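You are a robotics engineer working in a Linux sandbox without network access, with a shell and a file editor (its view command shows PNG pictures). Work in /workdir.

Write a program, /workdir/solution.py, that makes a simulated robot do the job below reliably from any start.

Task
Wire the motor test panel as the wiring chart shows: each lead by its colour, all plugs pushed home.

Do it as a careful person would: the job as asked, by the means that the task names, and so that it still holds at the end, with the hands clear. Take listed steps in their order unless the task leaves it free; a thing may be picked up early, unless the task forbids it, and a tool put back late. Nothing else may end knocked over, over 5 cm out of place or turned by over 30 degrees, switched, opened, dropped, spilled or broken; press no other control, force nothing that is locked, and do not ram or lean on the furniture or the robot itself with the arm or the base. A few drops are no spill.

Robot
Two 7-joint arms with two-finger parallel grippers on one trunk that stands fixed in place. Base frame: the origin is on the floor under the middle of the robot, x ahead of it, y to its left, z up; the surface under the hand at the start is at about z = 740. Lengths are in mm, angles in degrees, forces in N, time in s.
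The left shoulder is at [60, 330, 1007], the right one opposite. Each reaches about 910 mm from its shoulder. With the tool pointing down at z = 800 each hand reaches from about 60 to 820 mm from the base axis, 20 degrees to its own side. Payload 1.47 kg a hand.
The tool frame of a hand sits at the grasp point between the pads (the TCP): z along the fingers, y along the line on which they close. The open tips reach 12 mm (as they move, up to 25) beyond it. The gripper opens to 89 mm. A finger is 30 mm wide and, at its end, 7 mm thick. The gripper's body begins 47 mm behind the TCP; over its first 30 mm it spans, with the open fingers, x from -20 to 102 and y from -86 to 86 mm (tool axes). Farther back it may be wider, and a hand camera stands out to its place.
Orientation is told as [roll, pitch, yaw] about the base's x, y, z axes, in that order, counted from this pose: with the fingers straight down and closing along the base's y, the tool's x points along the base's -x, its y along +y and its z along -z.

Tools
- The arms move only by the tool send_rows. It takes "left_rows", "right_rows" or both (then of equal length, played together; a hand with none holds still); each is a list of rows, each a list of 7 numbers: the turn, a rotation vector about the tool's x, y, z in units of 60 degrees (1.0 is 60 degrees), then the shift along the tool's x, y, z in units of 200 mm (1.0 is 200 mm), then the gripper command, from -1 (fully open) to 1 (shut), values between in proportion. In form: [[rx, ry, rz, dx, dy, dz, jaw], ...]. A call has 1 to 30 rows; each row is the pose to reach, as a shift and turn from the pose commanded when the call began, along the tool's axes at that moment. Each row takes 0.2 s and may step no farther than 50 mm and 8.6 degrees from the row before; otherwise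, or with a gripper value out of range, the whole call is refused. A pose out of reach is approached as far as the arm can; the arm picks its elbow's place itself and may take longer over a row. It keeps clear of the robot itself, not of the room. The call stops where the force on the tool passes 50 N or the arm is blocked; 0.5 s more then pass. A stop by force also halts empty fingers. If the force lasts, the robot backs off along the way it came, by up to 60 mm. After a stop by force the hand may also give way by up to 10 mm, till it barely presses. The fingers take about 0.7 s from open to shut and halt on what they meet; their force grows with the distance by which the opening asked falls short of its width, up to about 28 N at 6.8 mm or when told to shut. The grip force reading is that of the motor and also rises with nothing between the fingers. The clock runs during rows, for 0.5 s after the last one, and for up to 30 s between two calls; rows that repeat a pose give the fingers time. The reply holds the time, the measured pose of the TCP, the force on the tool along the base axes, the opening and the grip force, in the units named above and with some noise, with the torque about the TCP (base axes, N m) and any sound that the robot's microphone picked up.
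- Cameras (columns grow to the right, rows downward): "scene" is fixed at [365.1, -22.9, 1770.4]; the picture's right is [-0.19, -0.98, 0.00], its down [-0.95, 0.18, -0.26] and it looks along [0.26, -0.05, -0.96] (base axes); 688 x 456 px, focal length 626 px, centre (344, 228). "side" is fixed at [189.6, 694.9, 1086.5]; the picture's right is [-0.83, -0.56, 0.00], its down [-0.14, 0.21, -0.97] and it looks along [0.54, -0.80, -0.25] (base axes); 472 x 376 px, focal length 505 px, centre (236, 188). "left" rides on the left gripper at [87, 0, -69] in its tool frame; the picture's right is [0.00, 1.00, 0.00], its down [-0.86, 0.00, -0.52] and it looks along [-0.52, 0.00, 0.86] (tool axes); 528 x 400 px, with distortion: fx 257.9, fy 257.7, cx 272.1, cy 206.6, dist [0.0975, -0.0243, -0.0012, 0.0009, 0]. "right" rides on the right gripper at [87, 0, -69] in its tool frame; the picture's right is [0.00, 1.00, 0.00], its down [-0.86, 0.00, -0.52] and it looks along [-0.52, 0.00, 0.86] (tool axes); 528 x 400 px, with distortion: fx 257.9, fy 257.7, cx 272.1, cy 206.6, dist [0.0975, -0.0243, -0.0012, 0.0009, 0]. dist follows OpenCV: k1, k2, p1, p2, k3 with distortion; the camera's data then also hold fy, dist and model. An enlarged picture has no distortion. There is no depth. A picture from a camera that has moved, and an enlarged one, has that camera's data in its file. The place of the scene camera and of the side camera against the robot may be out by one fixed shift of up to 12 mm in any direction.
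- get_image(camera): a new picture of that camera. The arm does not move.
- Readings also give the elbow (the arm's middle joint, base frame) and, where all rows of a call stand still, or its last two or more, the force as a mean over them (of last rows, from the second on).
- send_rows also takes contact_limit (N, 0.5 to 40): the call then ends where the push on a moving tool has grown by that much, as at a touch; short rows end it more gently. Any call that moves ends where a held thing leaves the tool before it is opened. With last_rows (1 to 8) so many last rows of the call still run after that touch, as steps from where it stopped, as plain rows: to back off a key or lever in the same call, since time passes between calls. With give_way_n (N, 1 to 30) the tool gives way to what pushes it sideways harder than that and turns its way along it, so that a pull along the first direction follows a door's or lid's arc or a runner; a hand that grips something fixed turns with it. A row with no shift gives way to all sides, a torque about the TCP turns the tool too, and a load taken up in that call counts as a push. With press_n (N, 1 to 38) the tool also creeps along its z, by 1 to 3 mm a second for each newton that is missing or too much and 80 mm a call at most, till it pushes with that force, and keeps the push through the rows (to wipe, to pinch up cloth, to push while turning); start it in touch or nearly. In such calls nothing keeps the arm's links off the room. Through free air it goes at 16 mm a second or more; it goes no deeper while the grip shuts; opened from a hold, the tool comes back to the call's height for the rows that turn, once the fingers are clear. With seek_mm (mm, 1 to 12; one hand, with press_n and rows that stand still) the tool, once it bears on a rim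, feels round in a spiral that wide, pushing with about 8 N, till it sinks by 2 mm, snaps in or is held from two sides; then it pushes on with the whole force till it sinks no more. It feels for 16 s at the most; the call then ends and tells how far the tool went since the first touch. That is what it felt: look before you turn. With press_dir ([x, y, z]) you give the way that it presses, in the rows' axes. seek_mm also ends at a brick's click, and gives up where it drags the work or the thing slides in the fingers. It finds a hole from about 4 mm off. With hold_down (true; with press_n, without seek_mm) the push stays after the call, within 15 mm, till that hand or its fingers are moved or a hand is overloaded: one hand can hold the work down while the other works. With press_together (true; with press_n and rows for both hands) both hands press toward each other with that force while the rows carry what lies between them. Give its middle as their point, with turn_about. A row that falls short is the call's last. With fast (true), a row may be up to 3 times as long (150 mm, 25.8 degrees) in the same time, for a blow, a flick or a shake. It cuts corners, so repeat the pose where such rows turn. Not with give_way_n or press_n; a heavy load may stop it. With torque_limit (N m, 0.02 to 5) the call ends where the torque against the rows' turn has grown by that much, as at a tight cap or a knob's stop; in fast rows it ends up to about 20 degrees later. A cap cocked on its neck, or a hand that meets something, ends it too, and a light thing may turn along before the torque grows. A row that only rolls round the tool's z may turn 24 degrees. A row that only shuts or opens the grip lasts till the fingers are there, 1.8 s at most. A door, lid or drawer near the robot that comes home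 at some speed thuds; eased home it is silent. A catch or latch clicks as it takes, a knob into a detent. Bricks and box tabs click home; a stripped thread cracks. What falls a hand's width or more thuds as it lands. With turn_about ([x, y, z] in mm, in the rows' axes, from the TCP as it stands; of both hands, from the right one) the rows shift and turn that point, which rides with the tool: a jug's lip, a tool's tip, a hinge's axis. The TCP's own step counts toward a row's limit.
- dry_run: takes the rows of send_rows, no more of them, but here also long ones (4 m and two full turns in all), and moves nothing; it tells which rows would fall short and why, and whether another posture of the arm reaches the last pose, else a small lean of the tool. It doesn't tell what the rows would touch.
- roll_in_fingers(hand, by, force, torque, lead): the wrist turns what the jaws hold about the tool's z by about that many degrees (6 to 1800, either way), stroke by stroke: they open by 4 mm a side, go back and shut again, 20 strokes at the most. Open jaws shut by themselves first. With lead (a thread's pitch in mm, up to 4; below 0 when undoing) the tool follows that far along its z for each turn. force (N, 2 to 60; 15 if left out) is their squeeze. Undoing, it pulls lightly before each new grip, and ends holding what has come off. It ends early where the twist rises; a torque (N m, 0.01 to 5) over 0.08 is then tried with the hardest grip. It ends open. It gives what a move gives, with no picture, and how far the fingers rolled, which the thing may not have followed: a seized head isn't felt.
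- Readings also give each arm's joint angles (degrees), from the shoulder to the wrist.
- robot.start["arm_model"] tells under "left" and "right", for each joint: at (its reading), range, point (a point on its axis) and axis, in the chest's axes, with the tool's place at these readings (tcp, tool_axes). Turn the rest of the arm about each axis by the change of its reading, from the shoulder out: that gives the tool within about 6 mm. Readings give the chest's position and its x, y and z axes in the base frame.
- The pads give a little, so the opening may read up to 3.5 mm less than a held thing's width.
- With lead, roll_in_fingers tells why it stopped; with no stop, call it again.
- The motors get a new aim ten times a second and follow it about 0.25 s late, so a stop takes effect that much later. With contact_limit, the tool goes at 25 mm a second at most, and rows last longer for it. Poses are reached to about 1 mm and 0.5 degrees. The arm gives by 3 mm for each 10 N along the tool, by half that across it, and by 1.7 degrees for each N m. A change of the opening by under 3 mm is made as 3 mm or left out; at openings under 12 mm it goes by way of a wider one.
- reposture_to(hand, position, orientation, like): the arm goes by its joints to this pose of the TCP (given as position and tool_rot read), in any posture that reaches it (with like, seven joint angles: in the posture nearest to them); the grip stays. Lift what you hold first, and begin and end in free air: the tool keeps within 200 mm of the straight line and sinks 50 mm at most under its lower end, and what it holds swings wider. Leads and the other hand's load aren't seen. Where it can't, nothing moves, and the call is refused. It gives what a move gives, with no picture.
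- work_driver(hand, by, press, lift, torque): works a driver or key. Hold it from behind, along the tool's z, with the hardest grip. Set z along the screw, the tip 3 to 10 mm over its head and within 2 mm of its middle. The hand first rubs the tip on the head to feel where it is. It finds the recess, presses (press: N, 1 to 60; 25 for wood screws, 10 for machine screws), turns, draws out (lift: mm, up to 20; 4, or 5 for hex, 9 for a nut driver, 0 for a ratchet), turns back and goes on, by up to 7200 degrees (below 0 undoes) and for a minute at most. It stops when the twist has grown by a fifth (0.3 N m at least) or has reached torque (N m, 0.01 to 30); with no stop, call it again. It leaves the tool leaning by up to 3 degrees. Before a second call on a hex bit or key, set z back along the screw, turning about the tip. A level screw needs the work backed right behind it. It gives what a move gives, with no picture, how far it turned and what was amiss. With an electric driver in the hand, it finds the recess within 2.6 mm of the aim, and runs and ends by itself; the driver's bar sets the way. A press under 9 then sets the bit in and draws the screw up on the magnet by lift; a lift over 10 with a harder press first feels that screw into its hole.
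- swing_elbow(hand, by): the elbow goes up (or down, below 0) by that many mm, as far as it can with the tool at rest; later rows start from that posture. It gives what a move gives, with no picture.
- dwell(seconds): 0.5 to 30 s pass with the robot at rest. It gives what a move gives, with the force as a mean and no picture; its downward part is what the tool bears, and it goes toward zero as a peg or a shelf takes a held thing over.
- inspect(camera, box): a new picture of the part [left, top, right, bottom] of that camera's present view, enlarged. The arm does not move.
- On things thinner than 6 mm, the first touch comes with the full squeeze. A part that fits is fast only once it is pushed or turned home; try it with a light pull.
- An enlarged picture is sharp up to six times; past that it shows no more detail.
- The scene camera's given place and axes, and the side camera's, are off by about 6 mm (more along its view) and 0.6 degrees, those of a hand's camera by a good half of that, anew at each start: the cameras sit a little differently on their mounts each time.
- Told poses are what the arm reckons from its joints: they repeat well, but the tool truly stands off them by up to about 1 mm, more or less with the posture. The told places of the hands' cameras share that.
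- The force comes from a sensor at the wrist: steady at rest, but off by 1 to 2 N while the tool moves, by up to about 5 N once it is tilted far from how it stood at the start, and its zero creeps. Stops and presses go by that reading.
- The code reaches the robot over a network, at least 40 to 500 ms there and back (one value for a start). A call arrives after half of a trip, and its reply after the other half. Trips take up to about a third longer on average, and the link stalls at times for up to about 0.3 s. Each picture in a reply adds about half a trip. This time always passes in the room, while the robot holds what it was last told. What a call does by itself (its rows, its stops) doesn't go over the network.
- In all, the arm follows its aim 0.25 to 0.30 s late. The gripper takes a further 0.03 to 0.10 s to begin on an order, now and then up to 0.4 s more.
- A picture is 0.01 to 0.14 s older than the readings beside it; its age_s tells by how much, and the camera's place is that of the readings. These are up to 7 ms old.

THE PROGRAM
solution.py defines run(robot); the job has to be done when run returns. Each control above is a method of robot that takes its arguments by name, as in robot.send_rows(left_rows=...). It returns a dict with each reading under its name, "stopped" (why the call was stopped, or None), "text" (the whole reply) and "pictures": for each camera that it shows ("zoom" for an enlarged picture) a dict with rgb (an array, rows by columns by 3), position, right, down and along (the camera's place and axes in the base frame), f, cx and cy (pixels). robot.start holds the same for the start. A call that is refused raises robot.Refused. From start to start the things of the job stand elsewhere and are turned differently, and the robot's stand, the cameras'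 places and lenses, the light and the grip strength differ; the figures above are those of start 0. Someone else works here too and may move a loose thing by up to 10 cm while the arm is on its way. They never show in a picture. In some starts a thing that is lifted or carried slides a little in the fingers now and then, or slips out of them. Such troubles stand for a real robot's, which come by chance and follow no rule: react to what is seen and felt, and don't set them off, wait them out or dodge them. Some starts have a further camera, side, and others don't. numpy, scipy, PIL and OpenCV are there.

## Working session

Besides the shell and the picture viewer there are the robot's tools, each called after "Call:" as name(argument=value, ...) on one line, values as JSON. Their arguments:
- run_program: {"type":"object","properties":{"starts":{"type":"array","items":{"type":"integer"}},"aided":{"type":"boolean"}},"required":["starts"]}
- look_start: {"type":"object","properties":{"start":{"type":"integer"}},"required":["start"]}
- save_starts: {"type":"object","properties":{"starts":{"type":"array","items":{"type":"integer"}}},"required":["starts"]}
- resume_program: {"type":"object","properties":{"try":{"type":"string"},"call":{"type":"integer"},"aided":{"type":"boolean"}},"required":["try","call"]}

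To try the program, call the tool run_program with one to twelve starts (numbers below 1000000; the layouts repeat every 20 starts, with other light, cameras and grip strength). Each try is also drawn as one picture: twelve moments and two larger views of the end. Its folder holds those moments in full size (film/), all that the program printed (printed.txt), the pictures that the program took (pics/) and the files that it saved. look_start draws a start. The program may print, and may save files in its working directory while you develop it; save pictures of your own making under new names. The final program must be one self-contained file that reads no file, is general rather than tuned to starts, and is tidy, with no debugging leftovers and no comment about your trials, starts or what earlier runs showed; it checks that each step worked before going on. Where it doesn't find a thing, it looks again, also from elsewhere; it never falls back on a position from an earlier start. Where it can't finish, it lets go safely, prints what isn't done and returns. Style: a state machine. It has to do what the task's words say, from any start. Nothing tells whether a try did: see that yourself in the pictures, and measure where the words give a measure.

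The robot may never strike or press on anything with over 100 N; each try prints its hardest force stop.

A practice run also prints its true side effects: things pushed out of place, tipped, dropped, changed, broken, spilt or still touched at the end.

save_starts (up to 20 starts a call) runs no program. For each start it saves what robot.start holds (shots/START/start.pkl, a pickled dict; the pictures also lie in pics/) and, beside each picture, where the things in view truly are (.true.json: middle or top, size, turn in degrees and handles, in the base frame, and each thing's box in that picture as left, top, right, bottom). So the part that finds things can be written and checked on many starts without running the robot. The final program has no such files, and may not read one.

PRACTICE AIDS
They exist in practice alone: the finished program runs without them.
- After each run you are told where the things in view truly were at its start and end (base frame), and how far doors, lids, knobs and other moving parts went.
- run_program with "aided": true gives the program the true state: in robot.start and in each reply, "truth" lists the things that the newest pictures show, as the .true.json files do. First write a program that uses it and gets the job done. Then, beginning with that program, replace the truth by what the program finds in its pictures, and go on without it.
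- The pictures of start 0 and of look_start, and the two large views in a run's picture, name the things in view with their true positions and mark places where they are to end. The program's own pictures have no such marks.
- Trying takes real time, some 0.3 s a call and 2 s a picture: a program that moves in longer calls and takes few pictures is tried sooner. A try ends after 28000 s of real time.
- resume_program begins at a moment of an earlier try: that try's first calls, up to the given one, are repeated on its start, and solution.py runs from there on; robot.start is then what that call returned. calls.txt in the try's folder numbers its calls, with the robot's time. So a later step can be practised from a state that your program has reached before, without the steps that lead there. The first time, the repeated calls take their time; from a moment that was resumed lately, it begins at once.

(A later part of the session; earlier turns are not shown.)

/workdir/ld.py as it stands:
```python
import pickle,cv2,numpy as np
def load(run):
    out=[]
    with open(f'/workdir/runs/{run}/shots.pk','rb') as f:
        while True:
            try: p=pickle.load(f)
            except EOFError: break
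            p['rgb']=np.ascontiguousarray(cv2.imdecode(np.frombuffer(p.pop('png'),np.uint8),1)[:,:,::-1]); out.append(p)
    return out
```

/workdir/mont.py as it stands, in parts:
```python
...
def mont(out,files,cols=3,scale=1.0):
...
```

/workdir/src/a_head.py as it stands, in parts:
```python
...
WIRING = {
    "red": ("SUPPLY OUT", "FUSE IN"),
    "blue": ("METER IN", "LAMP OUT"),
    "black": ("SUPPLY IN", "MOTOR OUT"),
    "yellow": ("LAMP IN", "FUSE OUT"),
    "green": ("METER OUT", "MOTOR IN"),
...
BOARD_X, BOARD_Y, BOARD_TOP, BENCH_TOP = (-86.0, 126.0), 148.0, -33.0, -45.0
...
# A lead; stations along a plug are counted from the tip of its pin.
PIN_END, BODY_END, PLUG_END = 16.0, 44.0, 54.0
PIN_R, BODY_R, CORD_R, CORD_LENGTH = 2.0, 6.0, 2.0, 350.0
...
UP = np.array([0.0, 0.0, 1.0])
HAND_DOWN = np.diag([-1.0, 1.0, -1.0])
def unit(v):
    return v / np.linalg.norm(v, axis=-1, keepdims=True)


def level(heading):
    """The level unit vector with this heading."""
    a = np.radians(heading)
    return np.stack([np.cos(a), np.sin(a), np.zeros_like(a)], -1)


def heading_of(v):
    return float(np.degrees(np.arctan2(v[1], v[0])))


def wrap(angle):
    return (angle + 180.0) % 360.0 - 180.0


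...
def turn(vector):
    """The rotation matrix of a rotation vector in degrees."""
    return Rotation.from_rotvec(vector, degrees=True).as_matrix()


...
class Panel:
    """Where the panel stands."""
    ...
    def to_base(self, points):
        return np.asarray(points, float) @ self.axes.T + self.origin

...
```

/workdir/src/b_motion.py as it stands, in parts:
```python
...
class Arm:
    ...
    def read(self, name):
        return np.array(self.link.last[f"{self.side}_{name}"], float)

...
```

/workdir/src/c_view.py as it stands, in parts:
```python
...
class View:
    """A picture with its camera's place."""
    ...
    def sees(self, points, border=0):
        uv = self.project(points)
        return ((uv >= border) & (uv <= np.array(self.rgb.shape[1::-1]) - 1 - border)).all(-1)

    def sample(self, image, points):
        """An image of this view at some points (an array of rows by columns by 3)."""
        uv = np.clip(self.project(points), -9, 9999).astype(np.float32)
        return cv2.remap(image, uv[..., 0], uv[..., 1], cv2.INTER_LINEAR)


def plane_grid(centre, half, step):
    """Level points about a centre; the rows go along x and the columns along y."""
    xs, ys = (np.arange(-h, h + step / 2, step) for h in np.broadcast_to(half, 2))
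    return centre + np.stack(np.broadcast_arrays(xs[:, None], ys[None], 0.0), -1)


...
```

View /workdir/v/m.png

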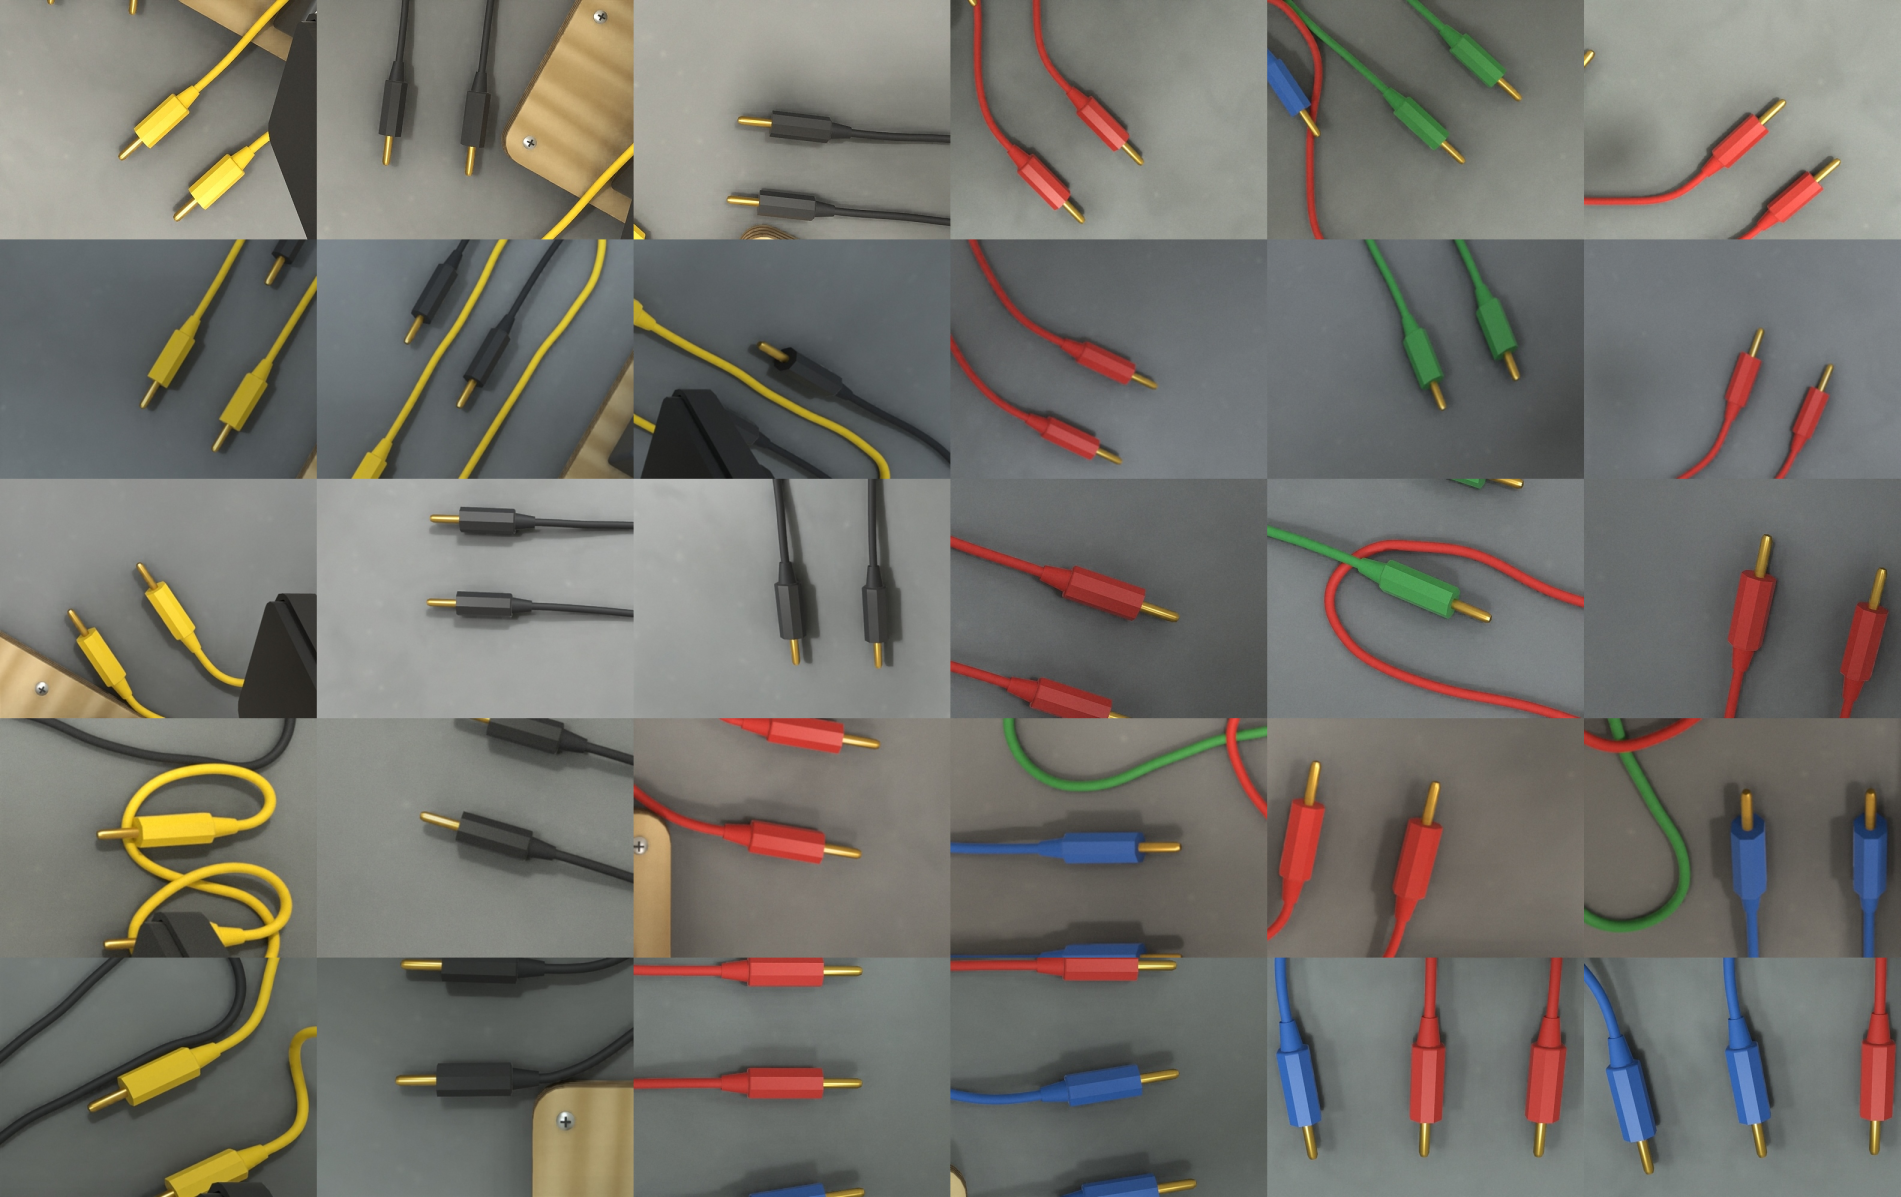

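```bash
cd /workdir; for d in runs/011_*; do stat -c '%y %n' $d/film.png $d/log.txt; done | sort; ls runs/011_start1 runs/004_start0/pics | head -60; head -c 1500 runs/011_start1/calls.txt; nproc
```

```text
1970-01-01 00:00:00.000000000 +0000 runs/011_start1/film.png
1970-01-01 00:00:00.000000000 +0000 runs/011_start13/film.png
1970-01-01 00:00:00.000000000 +0000 runs/011_start17/film.png
1970-01-01 00:00:00.000000000 +0000 runs/011_start19/film.png
1970-01-01 00:00:00.000000000 +0000 runs/011_start23/film.png
1970-01-01 00:00:00.000000000 +0000 runs/011_start44/film.png
1970-01-01 00:00:00.000000000 +0000 runs/011_start7/film.png
1970-01-01 00:00:00.000000000 +0000 runs/011_start9/film.png
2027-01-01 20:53:34.115048720 +0000 runs/011_start17/log.txt
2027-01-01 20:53:36.971048840 +0000 runs/011_start23/log.txt
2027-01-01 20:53:37.967048882 +0000 runs/011_start7/log.txt
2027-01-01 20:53:39.715048956 +0000 runs/011_start13/log.txt
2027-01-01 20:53:45.251049190 +0000 runs/011_start44/log.txt
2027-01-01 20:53:48.067049308 +0000 runs/011_start1/log.txt
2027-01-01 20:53:48.651049333 +0000 runs/011_start19/log.txt
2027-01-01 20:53:56.039049645 +0000 runs/011_start9/log.txt
runs/004_start0/pics:
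000_left.json
000_left.png
000_right.json
000_right.png
000_scene.json
000_scene.png
000_side.json
000_side.png
003_right.json
003_right.png
006_zoom.json
006_zoom.png
011_zoom.json
011_zoom.png
012_zoom.json
012_zoom.png
014_zoom.json
014_zoom.png
015_scene.json
015_scene.png
017_zoom.json
017_zoom.png
019_zoom.json
019_zoom.png
022_zoom.json
022_zoom.png
023_right.json
023_right.png
024_zoom.json
024_zoom.png
025_scene.json
025_scene.png
027_zoom.json
027_zoom.png
030_zoom.json
030_zoom.png
031_zoom.json
031_zoom.png
032_scene.json
032_scene.png
035_zoom.json
035_zoom.png
038_zoom.json
038_zoom.png
039_scene.json
039_scene.png
040_scene.json
040_scene.png

runs/011_start1:
calls.txt
film
film.png
log.txt
pics
printed.txt
shots.pk
solution.py
1 0.1 s get_image
2 0.4 s get_image
3 3.5 s reposture_to
4 5.6 s reposture_to
5 8.6 s reposture_to
6 11.1 s reposture_to
7 11.3 s inspect
8 13.7 s reposture_to
9 16.0 s reposture_to
10 16.2 s inspect
11 18.4 s reposture_to
12 18.6 s inspect
13 21.6 s reposture_to
14 21.7 s inspect
15 24.4 s reposture_to
16 24.6 s inspect
17 27.0 s reposture_to
18 27.1 s inspect
19 27.3 s inspect
20 27.6 s inspect
21 27.8 s inspect
22 28.0 s inspect
23 30.3 s reposture_to
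24 30.4 s inspect
25 30.7 s inspect
26 30.9 s inspect
27 31.1 s inspect
28 31.4 s inspect
29 34.0 s reposture_to
30 36.4 s reposture_to
31 39.0 s reposture_to
32 41.2 s reposture_to
33 41.4 s inspect
34 43.6 s reposture_to
35 45.7 s reposture_to
36 45.8 s inspect
37 47.7 s reposture_to
38 47.9 s inspect
39 50.0 s reposture_to
40 51.8 s reposture_to
41 52.0 s inspect
42 54.1 s reposture_to
43 54.2 s inspect
44 56.3 s reposture_to
45 56.5 s inspect
46 56.7 s inspect
47 56.9 s inspect
48 57.1 s inspect
49 57.4 s inspect
50 57.6 s inspect
51 57.9 s inspect
52 60.2 s reposture_to
53 60.4 s inspect
54 60.6 s inspect
55 60.8 s inspect
56 61.0 s inspect
57 61.3 s inspect
58 61.5 s inspect
59 61.8 s inspect
60 64.3 s reposture_to
61 66.8 s reposture_to
2
```

```bash
cd /workdir && cat > common.py <<'E'
import sys,pickle,time,glob; sys.path.insert(0,'/workdir')
from ld import *; from mont import mont
import os
PARTS=[f for f in sorted(glob.glob('/workdir/src/[a-w]_*.py'))]
exec(''.join(open(f).read() for f in PARTS))
np.set_printoptions(precision=2,suppress=True,linewidth=200)
def calviews(run,tags):
    pose,m,_=pickle.load(open('/workdir/cal.pk','rb'))[run]; out=[]
    for s in load(run):
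        if s['tag'] in tags:
            v=View(s,m[s['cam']]); v.side=s['cam']; v.s=s; h=v.side
            v.tool=(np.array(s['read'][h+'_position']),Rotation.from_euler('xyz',s['read'][h+'_tool_rot'],degrees=True).as_matrix()@HAND_DOWN); v.gap=s['read'][h+'_finger_gap']
            out.append(v)
    return Panel(*pose),out
RUNS=sorted(r.split('/')[-1] for r in glob.glob('/workdir/runs/01[01]_*'))
E
cat > c1.py <<'E'
exec(open('common.py').read())
import collections
C=collections.defaultdict(list); ims=[]
for run in RUNS:
    panel,V=calviews(run,('plug',))
    for k,v in enumerate(V):
        t=v.s['extra']['t']
        if k==0 and run==RUNS[0]: print(t)
        c=np.array(t['centre'],float); a=level(t['turn']-90 if 'turn' in t else t['yaw']-90); n=np.cross(UP,a)
        def smp(s0,s1,w0,w1): return v.sample(v.rgb,c+np.linspace(27-s0,27-s1,8)[:,None,None]*a+np.linspace(w0,w1,5)[None,:,None]*n).reshape(-1,3)
        C[t['name'].split()[0]].append(smp(21,39,-3.5,3.5)); C['brass'].append(smp(4,12,-0.7,0.7)); C['bench'].append(smp(0,50,-22,-15))
        if k%9==0 and v.axes[2,2]<-0.9: ims.append(v.sample(v.rgb,c+np.arange(-10,10,0.1)[:,None,None]*n+(27-np.arange(-6,64,0.1))[None,:,None]*a)[:,:,::-1].copy())
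    panel,V=calviews(run,('panel',))
    for v in V:
        C['wood'].append(v.sample(v.rgb,panel.to_base(plane_grid(np.array([-40,122.,BOARD_TOP]),(20,10),5))).reshape(-1,3))
        C['white'].append(v.sample(v.rgb,panel.to_base(plane_grid(np.array([-50,50.,-3]),(8,6),2))).reshape(-1,3))
import matplotlib; matplotlib.use('Agg'); import matplotlib.pyplot as plt
f,ax=plt.subplots(1,2,figsize=(18,9))
col=dict(red='r',green='g',blue='b',yellow='y',black='k',brass='orange',bench='c',wood='brown',white='m')
for n in col:
    X=np.log(np.concatenate(C[n]).astype(float)+8)[::7]
    ax[0].plot(X[:,0]-X[:,1],X[:,2]-X[:,1],'.',ms=1.5,color=col[n]); ax[1].plot(X[:,2]-(X[:,0]+X[:,1])/2,X.mean(1),'.',ms=1.5,color=col[n])
ax[0].grid(); ax[1].grid(); f.tight_layout(); f.savefig('v/p.png',dpi=80)
for i in ims:
    for s in(0,16,44,54): i[::4,int((s+6)*10)]=(255,0,255)
    for w in(40,160): i[w,::4]=(255,0,255)
mont('v/m.png',ims[:15],3,0.9)
E
python3 c1.py
```

```text
{'name': 'yellow plug', 'centre': [474.0, 112.0, 746.0], 'size': [12.0, 12.0, 54.0], 'yaw': -114.0, 'tilt': 90, 'foot_top_z': [738.0, 754.0]}Traceback (most recent call last):
  File "/workdir/c1.py", line 17, in <module>
    import matplotlib; matplotlib.use('Agg'); import matplotlib.pyplot as plt
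    ^^^^^^^^^^^^^^^^^
ModuleNotFoundError: No module named 'matplotlib'
```

```bash
cd /workdir && python3 - <<'E'
s=open('c1.py').read()
a=s.index('import matplotlib'); b=s.index('for i in ims')
s=s[:a]+'''col=dict(red=(0,0,255),green=(0,160,0),blue=(255,0,0),yellow=(0,220,220),black=(0,0,0),brass=(0,128,255),bench=(255,200,0),wood=(40,40,140),white=(255,0,255))
P=np.full((700,1400,3),255,np.uint8)
for g in np.arange(-2,2.1,0.5):
    k=int(350+g*170); P[:,k]=200; P[k,:700]=200; P[:,700+k]=200
for g in (3,4,5): P[int(700-(g-2.5)*220),700:]=200
for n in ['bench','white','wood','black','brass','red','green','blue','yellow']:
    X=np.log(np.concatenate(C[n]).astype(float)+8)[::3]
    for u,w in(((X[:,0]-X[:,1])*170+350,350-(X[:,2]-X[:,1])*170),((X[:,2]-(X[:,0]+X[:,1])/2)*170+1050,700-(X.mean(1)-2.5)*220)):
        P[np.clip(w,0,699).astype(int),np.clip(u,0,1399).astype(int)]=col[n]
    print(n,np.percentile(X[:,0]-X[:,1],[5,50,95]),np.percentile(X[:,2]-X[:,1],[5,50,95]),np.percentile(X.mean(1),[5,50,95]))
cv2.imwrite('v/p.png',P)
'''+s[b:]
open('c1.py','w').write(s)
E
python3 c1.py
```

```text
{'name': 'yellow plug', 'centre': [474.0, 112.0, 746.0], 'size': [12.0, 12.0, 54.0], 'yaw': -114.0, 'tilt': 90, 'foot_top_z': [738.0, 754.0]}
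bench [-0.09 -0.02  0.07] [-0.09 -0.02  0.04] [4.31 4.79 5.07]
white [-0.06 -0.    0.07] [-0.11 -0.04  0.  ] [5.23 5.45 5.57]
wood [-0.01  0.11  0.19] [-0.39 -0.3   0.  ] [2.44 5.03 5.43]
black [-0.08 -0.02  0.05] [-0.08 -0.02  0.06] [3.89 4.16 4.67]
brass [0.02 0.16 0.28] [-0.9  -0.68 -0.25] [4.28 4.82 5.43]
red [0.6  0.95 1.12] [-0.17 -0.09 -0.02] [4.32 4.63 5.04]
green [-0.71 -0.59  0.  ] [-0.66 -0.57 -0.08] [3.91 4.58 4.79]
blue [-0.55 -0.43 -0.26] [0.34 0.49 0.56] [4.32 4.6  5.  ]
yellow [0.02 0.11 0.2 ] [-1.41 -1.15 -0.61] [4.62 5.   5.28]
```

View /workdir/v/p.png

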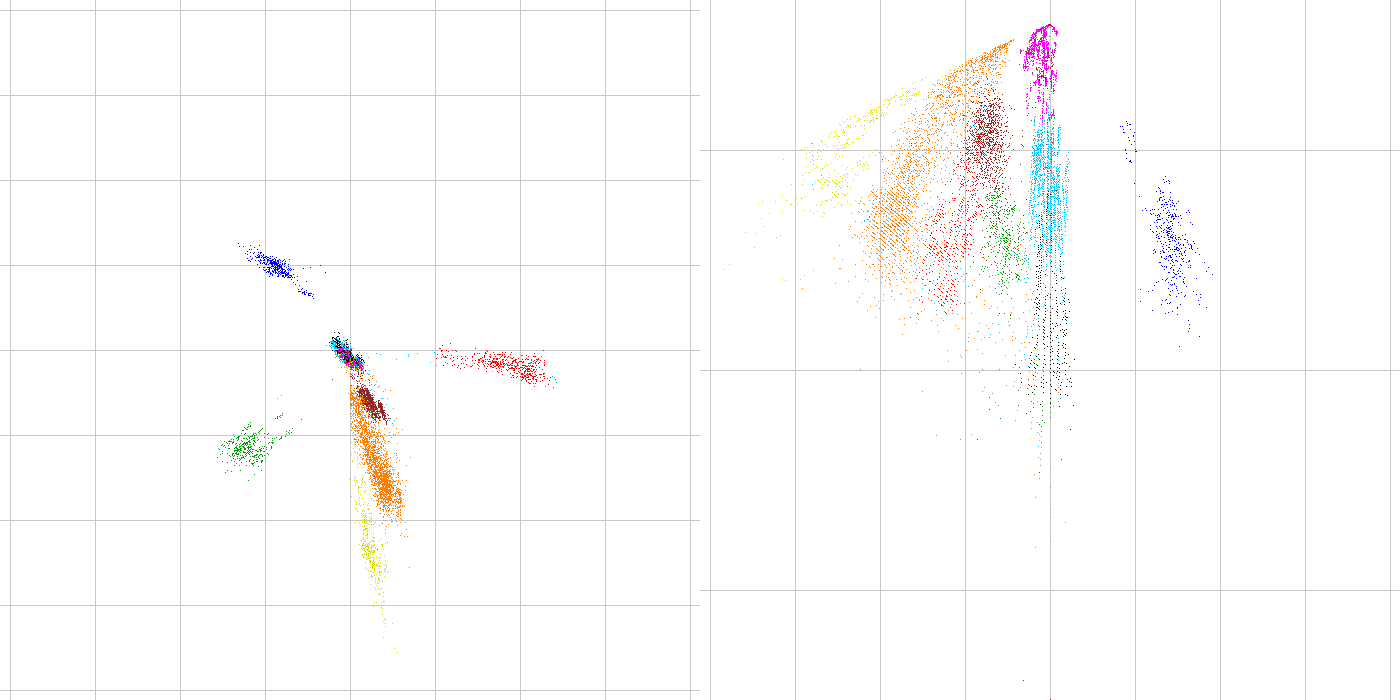

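View /workdir/v/m.png

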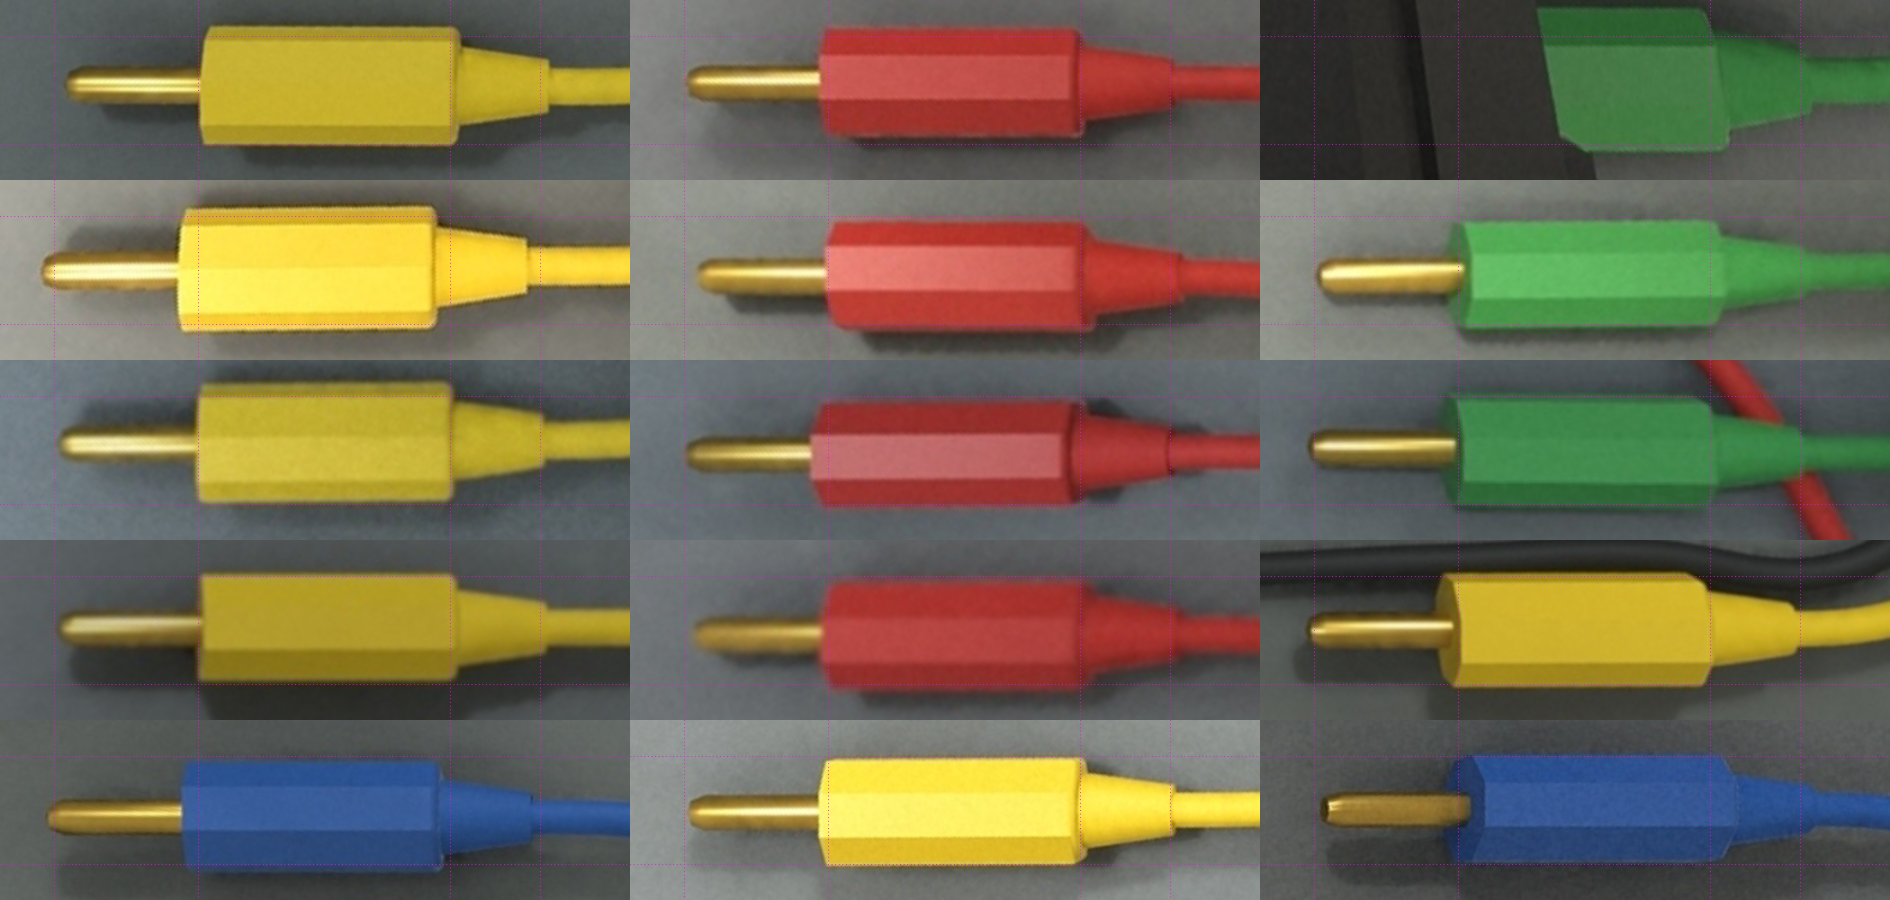

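```bash
cd /workdir && python3 - <<'E'
s=open('src/a_head.py').read()
s=s.replace('PIN_END, BODY_END, PLUG_END = 16.0, 44.0, 54.0','PIN_END, BODY_END, PLUG_END = 15.5, 43.5, 53.5')
open('src/a_head.py','w').write(s)
E
cat > src/f_plugs.py <<'E'
# ---------------------------------------------------------------- finding plugs

@dataclass
class Plug:
    """Where a plug is: the tip of its pin, and the way that the pin points."""
    colour: str
    tip: np.ndarray
    axis: np.ndarray
    score: float = 0.0
    views: list = field(default_factory=list)

    def at(self, station):
        return self.tip - np.multiply.outer(station, self.axis)

    @property
    def middle(self):
        return self.at((PIN_END + BODY_END) / 2)

    def surround(self, margin):
        """Points all round the plug, for framing a picture."""
        return (self.at([0, PLUG_END])[:, None] + margin * np.vstack([np.eye(3), -np.eye(3)]))


def ramp(x, low, high):
    return np.clip((x - low) / (high - low), 0, 1)


def likeness(rgb, colour):
    """How much each pixel looks like a lead's colour, or like brass."""
    light = np.log(rgb.astype(np.float32) + 8)
    u, v = light[..., 0] - light[..., 1], light[..., 2] - light[..., 1]
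    if colour == "red":
        return ramp(u + 0.3 * v, 0.2, 0.6)
    if colour == "green":
        return ramp(np.minimum(-u, -v), 0.1, 0.4)
    if colour == "blue":
        return ramp((v - u) / 2, 0.12, 0.34)
    golden = ramp(np.abs(u - 0.12), 0.45, 0.25)
    if colour == "yellow":
        return ramp(-v, 0.35, 0.85) * golden
    if colour == "brass":
        return ramp(-v, 0.1, 0.7) * golden
    grey = ramp(np.hypot(u, v), 0.4, 0.2)
    lightness = light.max(-1)
    return (5.6 - grey * lightness - (1 - grey) * np.maximum(lightness, 4.9)) / 0.55


def plug_pattern(heading, step):
    """Kernels for a lying plug: body against its flanks, and pin against its flanks."""
    grid = plane_grid(np.zeros(3), 14 * round(30 / 14 / step + 0.5) * step, step) \
        @ turn([0, 0, heading])
    station, side = (PIN_END + BODY_END) / 2 - 6 - grid[..., 0], grid[..., 1]

    def patch(first, last, near, far):
        inside = ramp(np.minimum(station - first, last - station), -step / 2, step / 2) \
            * ramp(np.minimum(side - near, far - side), -step / 2, step / 2)
        return (inside / inside.sum()).astype(np.float32)

    body, pin = patch(PIN_END + 3, BODY_END - 2, -4.5, 4.5), patch(2, PIN_END - 2, -1.3, 1.3)
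    shoulders = (patch(6, PIN_END - 2.5, 3.5, 6.5) + patch(6, PIN_END - 2.5, -6.5, -3.5)) / 2
    flanks = (patch(PIN_END, BODY_END, 8, 12) + patch(PIN_END, BODY_END, -12, -8)) / 2
    around = (patch(0, PIN_END - 3, 3.8, 7) + patch(0, PIN_END - 3, -7, -3.8)) / 2
    return body - flanks, body - shoulders, pin - around


def spot_plugs(view, colour, height, count=5):
    """The likeliest places of level plugs of a colour at that height in a view."""
    step = 1.25
    reach = (view.place[2] - height) / -view.axes[2, 2]
    grid = plane_grid(view.place + view.axes[:, 2] * reach, 400, step)
    seen = view.sees(grid)
    rows, columns = np.flatnonzero(seen.any(1)), np.flatnonzero(seen.any(0))
    grid, seen = (a[rows[0]:rows[-1] + 1, columns[0]:columns[-1] + 1] for a in (grid, seen))
    body, brass = (view.sample(likeness(view.rgb, name), grid) for name in (colour, "brass"))
    headings, best = np.zeros(seen.shape), np.zeros(seen.shape, np.float32)
    for heading in np.arange(0.0, 360.0, 7.5):
        flanks, shoulders, pin = (np.clip(cv2.filter2D(image, -1, kernel), 0, 1) for image, kernel
                                  in zip((body, body, brass), plug_pattern(heading, step)))
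        score = np.cbrt(flanks * shoulders * pin) * seen
        headings[score > best] = heading
        best = np.maximum(best, score)
    plugs = []
    while len(plugs) < count and best.max() > 0.2:
        at = np.unravel_index(best.argmax(), best.shape)
        axis = level(headings[at])
        plugs.append(Plug(colour, grid[at] + axis * ((PIN_END + BODY_END) / 2 - 6), axis,
                          float(best[at]), [view]))
        best[np.linalg.norm(grid - plugs[-1].at(24.0), axis=-1) < 11] = 0
    return plugs


def plug_outline():
    """Points of a plug's outline: station, offset, bulge, outward normal (two), part, weight."""
    rows = []
    for side in (-1, 1):
        rows += [(s, side * PIN_R, 0, 0, side, 0, 1.0) for s in np.linspace(2.5, 10.5, 5)]
        rows += [(s, side * 6.2, 0, 0, side, 1, 0.7) for s in np.linspace(17.5, 41.5, 7)]
        rows += [(s, side * (4.4 - 0.14 * (s - BODY_END)), 0, 0, side, 3, 0.4) for s in (49, 52)]
        rows += [(PIN_END, side * y, np.sqrt(6.2 ** 2 - y * y), 1, 0, 2, 1.3) for y in (3, 4, 5)]
        rows += [(BODY_END, side * y, -np.sqrt(6.2 ** 2 - y * y), -1, 0, 3, 1.0)
                 for y in (4.9, 5.4)]
        rows += [(0, side * y, np.sqrt(1.2 ** 2 - y * y), 1, 0, 0, 1.6) for y in (0.2, 0.7)]
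    return np.array(rows, float)


OUTLINE = plug_outline()


def outline_points(view, tips, axes):
    """For many poses of a plug: its outline as a view shows it, and the outward normals."""
    station, offset, bulge, forward, sideways = OUTLINE[:, :5].T[..., None]
    core = tips[:, None] - station * axes[:, None]
    sight = unit(view.place - core)
    facing = (sight * axes[:, None]).sum(-1, keepdims=True)
    ahead = unit(axes[:, None] - facing * sight)
    across = np.cross(ahead, sight)
    return (core + offset * across + bulge * np.abs(facing) * ahead,
            forward * ahead + sideways * across)


def fit_plug(guess, views, shifts, turns, rounds=11):
    """The pose near a guess whose outline best matches some views.

    shifts and turns are the uncertainties of the guess: vectors in mm and in degrees."""
    shifts, turns = np.reshape(shifts, (-1, 3)), np.radians(np.reshape(turns, (-1, 3)))
    part, weight = OUTLINE[:, 5], OUTLINE[:, 6] / OUTLINE[:, 6].sum()
    images = [cv2.GaussianBlur(np.dstack([likeness(view.rgb, "brass"),
                                          likeness(view.rgb, guess.colour),
                                          np.sqrt(view.rgb.mean(-1, dtype=np.float32)) / 2.5]),
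                               (0, 0), 0.9) for view in views]

    def poses(x):
        axes = unit(guess.axis + np.cross(x[:, len(shifts):] @ turns, guess.axis))
        return guess.at(24.0) + x[:, :len(shifts)] @ shifts + 24 * axes, axes

    def contrasts(x, bands):
        total = 0.0
        for view, image in zip(views, images):
            points, normals = outline_points(view, *poses(x))
            for band in bands:
                inward = np.where(part == 0, min(band, 1.3), band)[:, None]
                step = view.sample(image, points - inward * normals) \
                    - view.sample(image, points + band * normals)
                colour = np.clip(np.where(part == 0, step[..., 0], step[..., 1]), -0.2, 1)
                total = total + np.tanh(1.3 * colour + 0.4 * np.abs(step[..., 2]) * (band < 0.6))
        return total / len(views) / len(bands)

    random, size = np.random.default_rng(0), len(shifts) + len(turns)
    mean, spread = np.zeros(size), np.eye(size)
    for k in range(rounds):
        band = 2.2 * (0.2 / 2.2) ** (k / (rounds - 1))
        x = random.multivariate_normal(mean, spread, 900 if k == 0 else 260)
        score = contrasts(x, (band, 2 * band) if k > 2 else (band,)) @ weight \
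            - 0.004 * (x ** 2).sum(1)
        elite = x[np.argsort(-score)[:26]]
        spread = 0.75 * np.cov(elite.T) * 1.3 + 0.25 * spread * (k > 0)
        mean = elite.mean(0)
    match = contrasts(mean[None], (1.0,))[0]
    pin, body = match[part == 0].mean(), match[(part == 1) | (part == 2)].mean()
    tip, axis = poses(mean[None])
    return Plug(guess.colour, tip[0], axis[0], float(np.sqrt(max(pin, 0) * max(body, 0))), views)


def fit_lying(guess, views, slack=2.5, lean=3.0, rise=1.5):
    """Fit a plug that lies about where guessed, free to be higher or lower in the first view."""
    sight = unit(guess.middle - views[0].place)
    return fit_plug(guess, views, [[slack, 0, 0], [0, slack, 0], sight * rise / -sight[2]],
                    [UP * 6, unit(np.cross(guess.axis, UP)) * lean])


E
cat > c2.py <<'E'
exec(open('common.py').read())
ims=[]; T0=0;n=0
for run in RUNS:
    panel,V=calviews(run,('plug','wide'))
    for v in V:
        if v.s['tag']!='wide': continue
        tr=[t for t in v.s['truth'] if t['name'].endswith('plug')]
        line=[]
        for c in WIRING:
            mine=[t for t in tr if t['name'].startswith(c) and v.sees(np.array(t['centre']),15)]
            if not mine: continue
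            t0=time.time(); P=spot_plugs(v,c,panel.bench+6); T0+=time.time()-t0; n+=1
            s=c[:3]+'%d:'%len(mine)
            for p in P:
                d=[np.linalg.norm(p.at(27.)-t['centre']) for t in mine]; t=mine[np.argmin(d)]
                da=abs(wrap(heading_of(p.axis)-(t['yaw']-90)))
                s+=(' [%.2f %.0f %.0f]'%(p.score,min(d),da)) if min(d)<6 and da<20 else ' %.2f'%p.score
            line.append(s)
        print(run[4:],' | '.join(line))
print(T0/n)
E
python3 c2.py
```

```text
start0 bla2: 0.77 0.75 0.74 0.73 0.73 | yel2: 0.92 0.90 0.77 0.74 [0.73 1 6]
start0 bla2: 0.87 0.81 0.80 0.79 [0.76 5 8] | yel2: 0.93 0.88 0.81 0.77 0.75
start0 red2: [0.72 1 0] [0.72 1 0] 0.49 0.44 0.36 | blu2: [0.78 1 2] [0.78 2 2] 0.35 0.32 0.29 | gre2: [0.81 3 2] [0.80 3 2] 0.41 0.29 0.27
start0 red2: [0.72 2 0] [0.68 2 0] 0.52 0.40 0.36 | blu2: [0.85 2 2] [0.85 2 2] 0.40 0.35 | gre2: 0.32 0.31 0.29 0.24 0.23
start8 bla2: 0.88 0.87 0.83 0.82 0.81 | yel2: 0.86 0.86 0.75 0.74 0.74
start8 bla2: 0.86 0.86 0.86 0.84 0.81 | yel2: 0.86 0.83 [0.80 2 4] 0.79 [0.78 3 4]
start8 red2: [0.79 2 0] [0.74 2 0] 0.53 0.49 0.48 | blu2: [0.80 1 3] [0.78 1 3] 0.48 0.48 0.36 | gre2: [0.77 1 2] [0.76 1 2] 0.56 0.55 0.45
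start8 red2: [0.80 2 0] [0.80 2 0] 0.54 0.49 0.43 | blu2: [0.86 1 3] [0.82 1 4] 0.45 0.37 0.35 | yel1: 0.75 0.74 0.67 0.65 0.61 | gre2: [0.82 2 5] [0.82 2 5] 0.56 0.55 0.44
start1 bla2: 0.77 0.77 0.75 0.74 0.73 | yel2: 0.92 0.90 0.73 [0.72 4 2] [0.72 4 2]
start1 bla2: [0.73 2 4] 0.73 0.73 0.73 0.72 | yel2: 0.93 0.89 [0.84 3 2] [0.83 2 2] 0.73
start1 red2: [0.66 2 2] [0.64 2 2] 0.41 0.39 0.37 | blu2: [0.78 2 3] [0.78 2 6] 0.34 0.30 0.28 | gre2: [0.75 1 2] [0.68 2 3] 0.47 0.41 0.36
start1 red2: [0.77 2 2] [0.76 2 2] 0.41 0.39 0.38 | blu2: [0.76 2 6] [0.72 2 3] 0.32 0.32 0.28 | yel1: 0.79 0.75 [0.70 1 6] 0.69 0.58 | gre2: [0.82 2 3] [0.79 2 2] 0.46 0.41 0.41
start13 bla2: 0.80 0.78 0.76 0.73 0.73 | yel2: 0.91 0.91 0.80 0.79 [0.77 3 1]
start13 bla2: 0.85 0.78 0.78 0.77 0.76 | yel2: 0.94 0.93 [0.85 1 1] [0.82 2 1] 0.82
start13 red2: [0.69 1 2] [0.66 1 2] 0.37 0.36 0.27 | blu2: [0.77 1 0] [0.74 1 0] 0.40 0.38 0.34 | gre2: [0.79 3 0] [0.78 3 0] 0.36 0.33 0.26
start13 red2: [0.71 2 2] [0.70 0 2] 0.42 0.41 0.36 | blu2: [0.81 1 0] [0.69 2 0] 0.26 0.22
start17 bla2: 0.87 0.82 0.81 0.78 0.78 | yel2: 0.83 0.83 [0.74 4 5] 0.73 [0.72 1 5]
start17 bla2: 0.79 0.72 0.72 0.68 [0.67 2 2]
start17 red2: [0.78 2 0] [0.52 3 0] 0.30 0.21 0.20 | blu2: [0.81 4 2] [0.78 3 2] 0.40 0.36 0.34 | gre2: [0.70 2 1] [0.70 1 1] 0.34 0.32 0.22
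start17 red2: [0.76 3 0] [0.74 3 0] 0.23 0.23 | blu2: [0.75 3 2] [0.74 3 2] 0.37 0.35 0.33 | gre1: 0.87 [0.82 2 1] 0.38 0.34 0.29
start19 bla2: [0.83 3 6] [0.80 5 14] 0.79 0.74 0.74 | yel2: 0.89 0.89 0.77 0.76 [0.73 3 0]
start19 bla1: 0.91 [0.90 5 14] 0.86 0.83 0.80 | yel2: 0.95 0.90 0.80 [0.80 1 0] 0.78
start19 red2: [0.82 1 4] [0.78 2 4] 0.44 0.37 0.28 | blu2: [0.82 1 2] [0.80 1 6] 0.35 0.28 | gre2: [0.85 1 2] [0.80 1 2] 0.36 0.35 0.24
start19 red2: [0.83 1 4] [0.79 1 4] 0.51 0.41 0.35 | gre2: [0.88 1 2] [0.87 1 2] 0.39 0.33 0.23
start23 blu1: 0.38 0.24 | bla2: 0.79 0.75 0.74 0.74 0.74 | yel2: 0.88 [0.81 2 4] [0.79 2 4] 0.75 0.69
start23 blu2: [0.48 2 2] 0.34 0.29 0.28 0.28 | bla2: [0.85 5 13] 0.82 0.80 [0.79 5 13] 0.78 | yel2: 0.97 [0.93 1 4] [0.88 2 4] 0.88 0.83
start23 red2: [0.80 1 4] [0.80 1 4] 0.45 0.37 0.33 | blu2: [0.85 1 2] [0.82 2 2] 0.40 0.33 0.32 | gre2: [0.81 1 4] [0.80 2 0] 0.54 0.41 0.36
start23 red2: [0.88 1 3] [0.87 2 4] 0.39 0.33 0.24 | blu2: [0.92 1 2] [0.90 1 2] 0.48 0.41 0.37 | gre2: 0.24
start44 bla2: 0.74 0.73 0.71 0.71 0.70 | yel2: 0.76 [0.64 2 3] 0.61 0.61 0.60
start44 bla2: 0.85 0.83 0.80 0.79 [0.77 2 6]
start44 red2: [0.73 1 2] [0.71 1 2] 0.54 0.43 0.38 | blu2: [0.78 2 1] [0.77 2 1] 0.34 0.31 0.29 | gre2: [0.67 1 0] [0.66 1 0] 0.62 0.43 0.38
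start44 red2: [0.86 1 2] [0.85 1 2] 0.56 0.47 0.45 | blu2: [0.76 2 1] [0.74 1 1] 0.33 0.32 0.30 | gre2: [0.72 2 0] [0.71 1 0] 0.58 0.43 0.42
start7 blu1: 0.41 0.33 0.31 0.22 0.21 | bla2: [0.87 3 5] [0.79 3 5] 0.78 0.70 0.70 | yel2: 0.90 0.88 [0.81 2 1] 0.80 [0.79 1 1]
start7 blu2: 0.42 0.37 0.33 0.32 0.31 | bla2: [0.90 5 12] [0.83 5 12] 0.76 0.75 0.73 | yel2: 0.97 0.95 0.87 0.87 [0.86 1 1]
start7 red2: [0.77 1 2] [0.75 1 2] 0.51 0.43 0.41 | blu2: [0.77 1 3] [0.74 3 4] 0.43 0.33 0.28 | gre2: [0.78 2 2] [0.75 3 4] 0.53 0.49 0.45
start7 red2: [0.72 1 6] [0.68 1 2] 0.51 0.50 0.46 | blu2: [0.81 2 4] [0.77 3 4] 0.45 0.31 0.31 | gre2: [0.82 1 4] [0.82 1 2] 0.41 0.41 0.40
start9 bla2: 0.88 0.84 0.79 [0.78 5 4] 0.76 | yel2: 0.81 0.77 0.69 0.67 0.66
start9 bla2: 0.86 0.85 0.80 0.76 0.75 | yel2: 0.91 0.89 0.79 0.79 [0.71 3 4]
start9 red2: [0.64 1 0] [0.62 1 0] 0.45 0.35 0.34 | blu2: [0.79 1 2] [0.77 1 2] 0.26 0.24 0.23 | gre2: [0.78 2 0] [0.78 2 0] 0.37 0.36 0.28
start9 red2: [0.71 1 0] [0.70 1 0] 0.52 0.38 0.36 | blu2: [0.89 1 2] [0.87 1 2] 0.41 0.38 | yel2: 0.76 0.74 0.70 0.64 0.62
1.995688281807245
```

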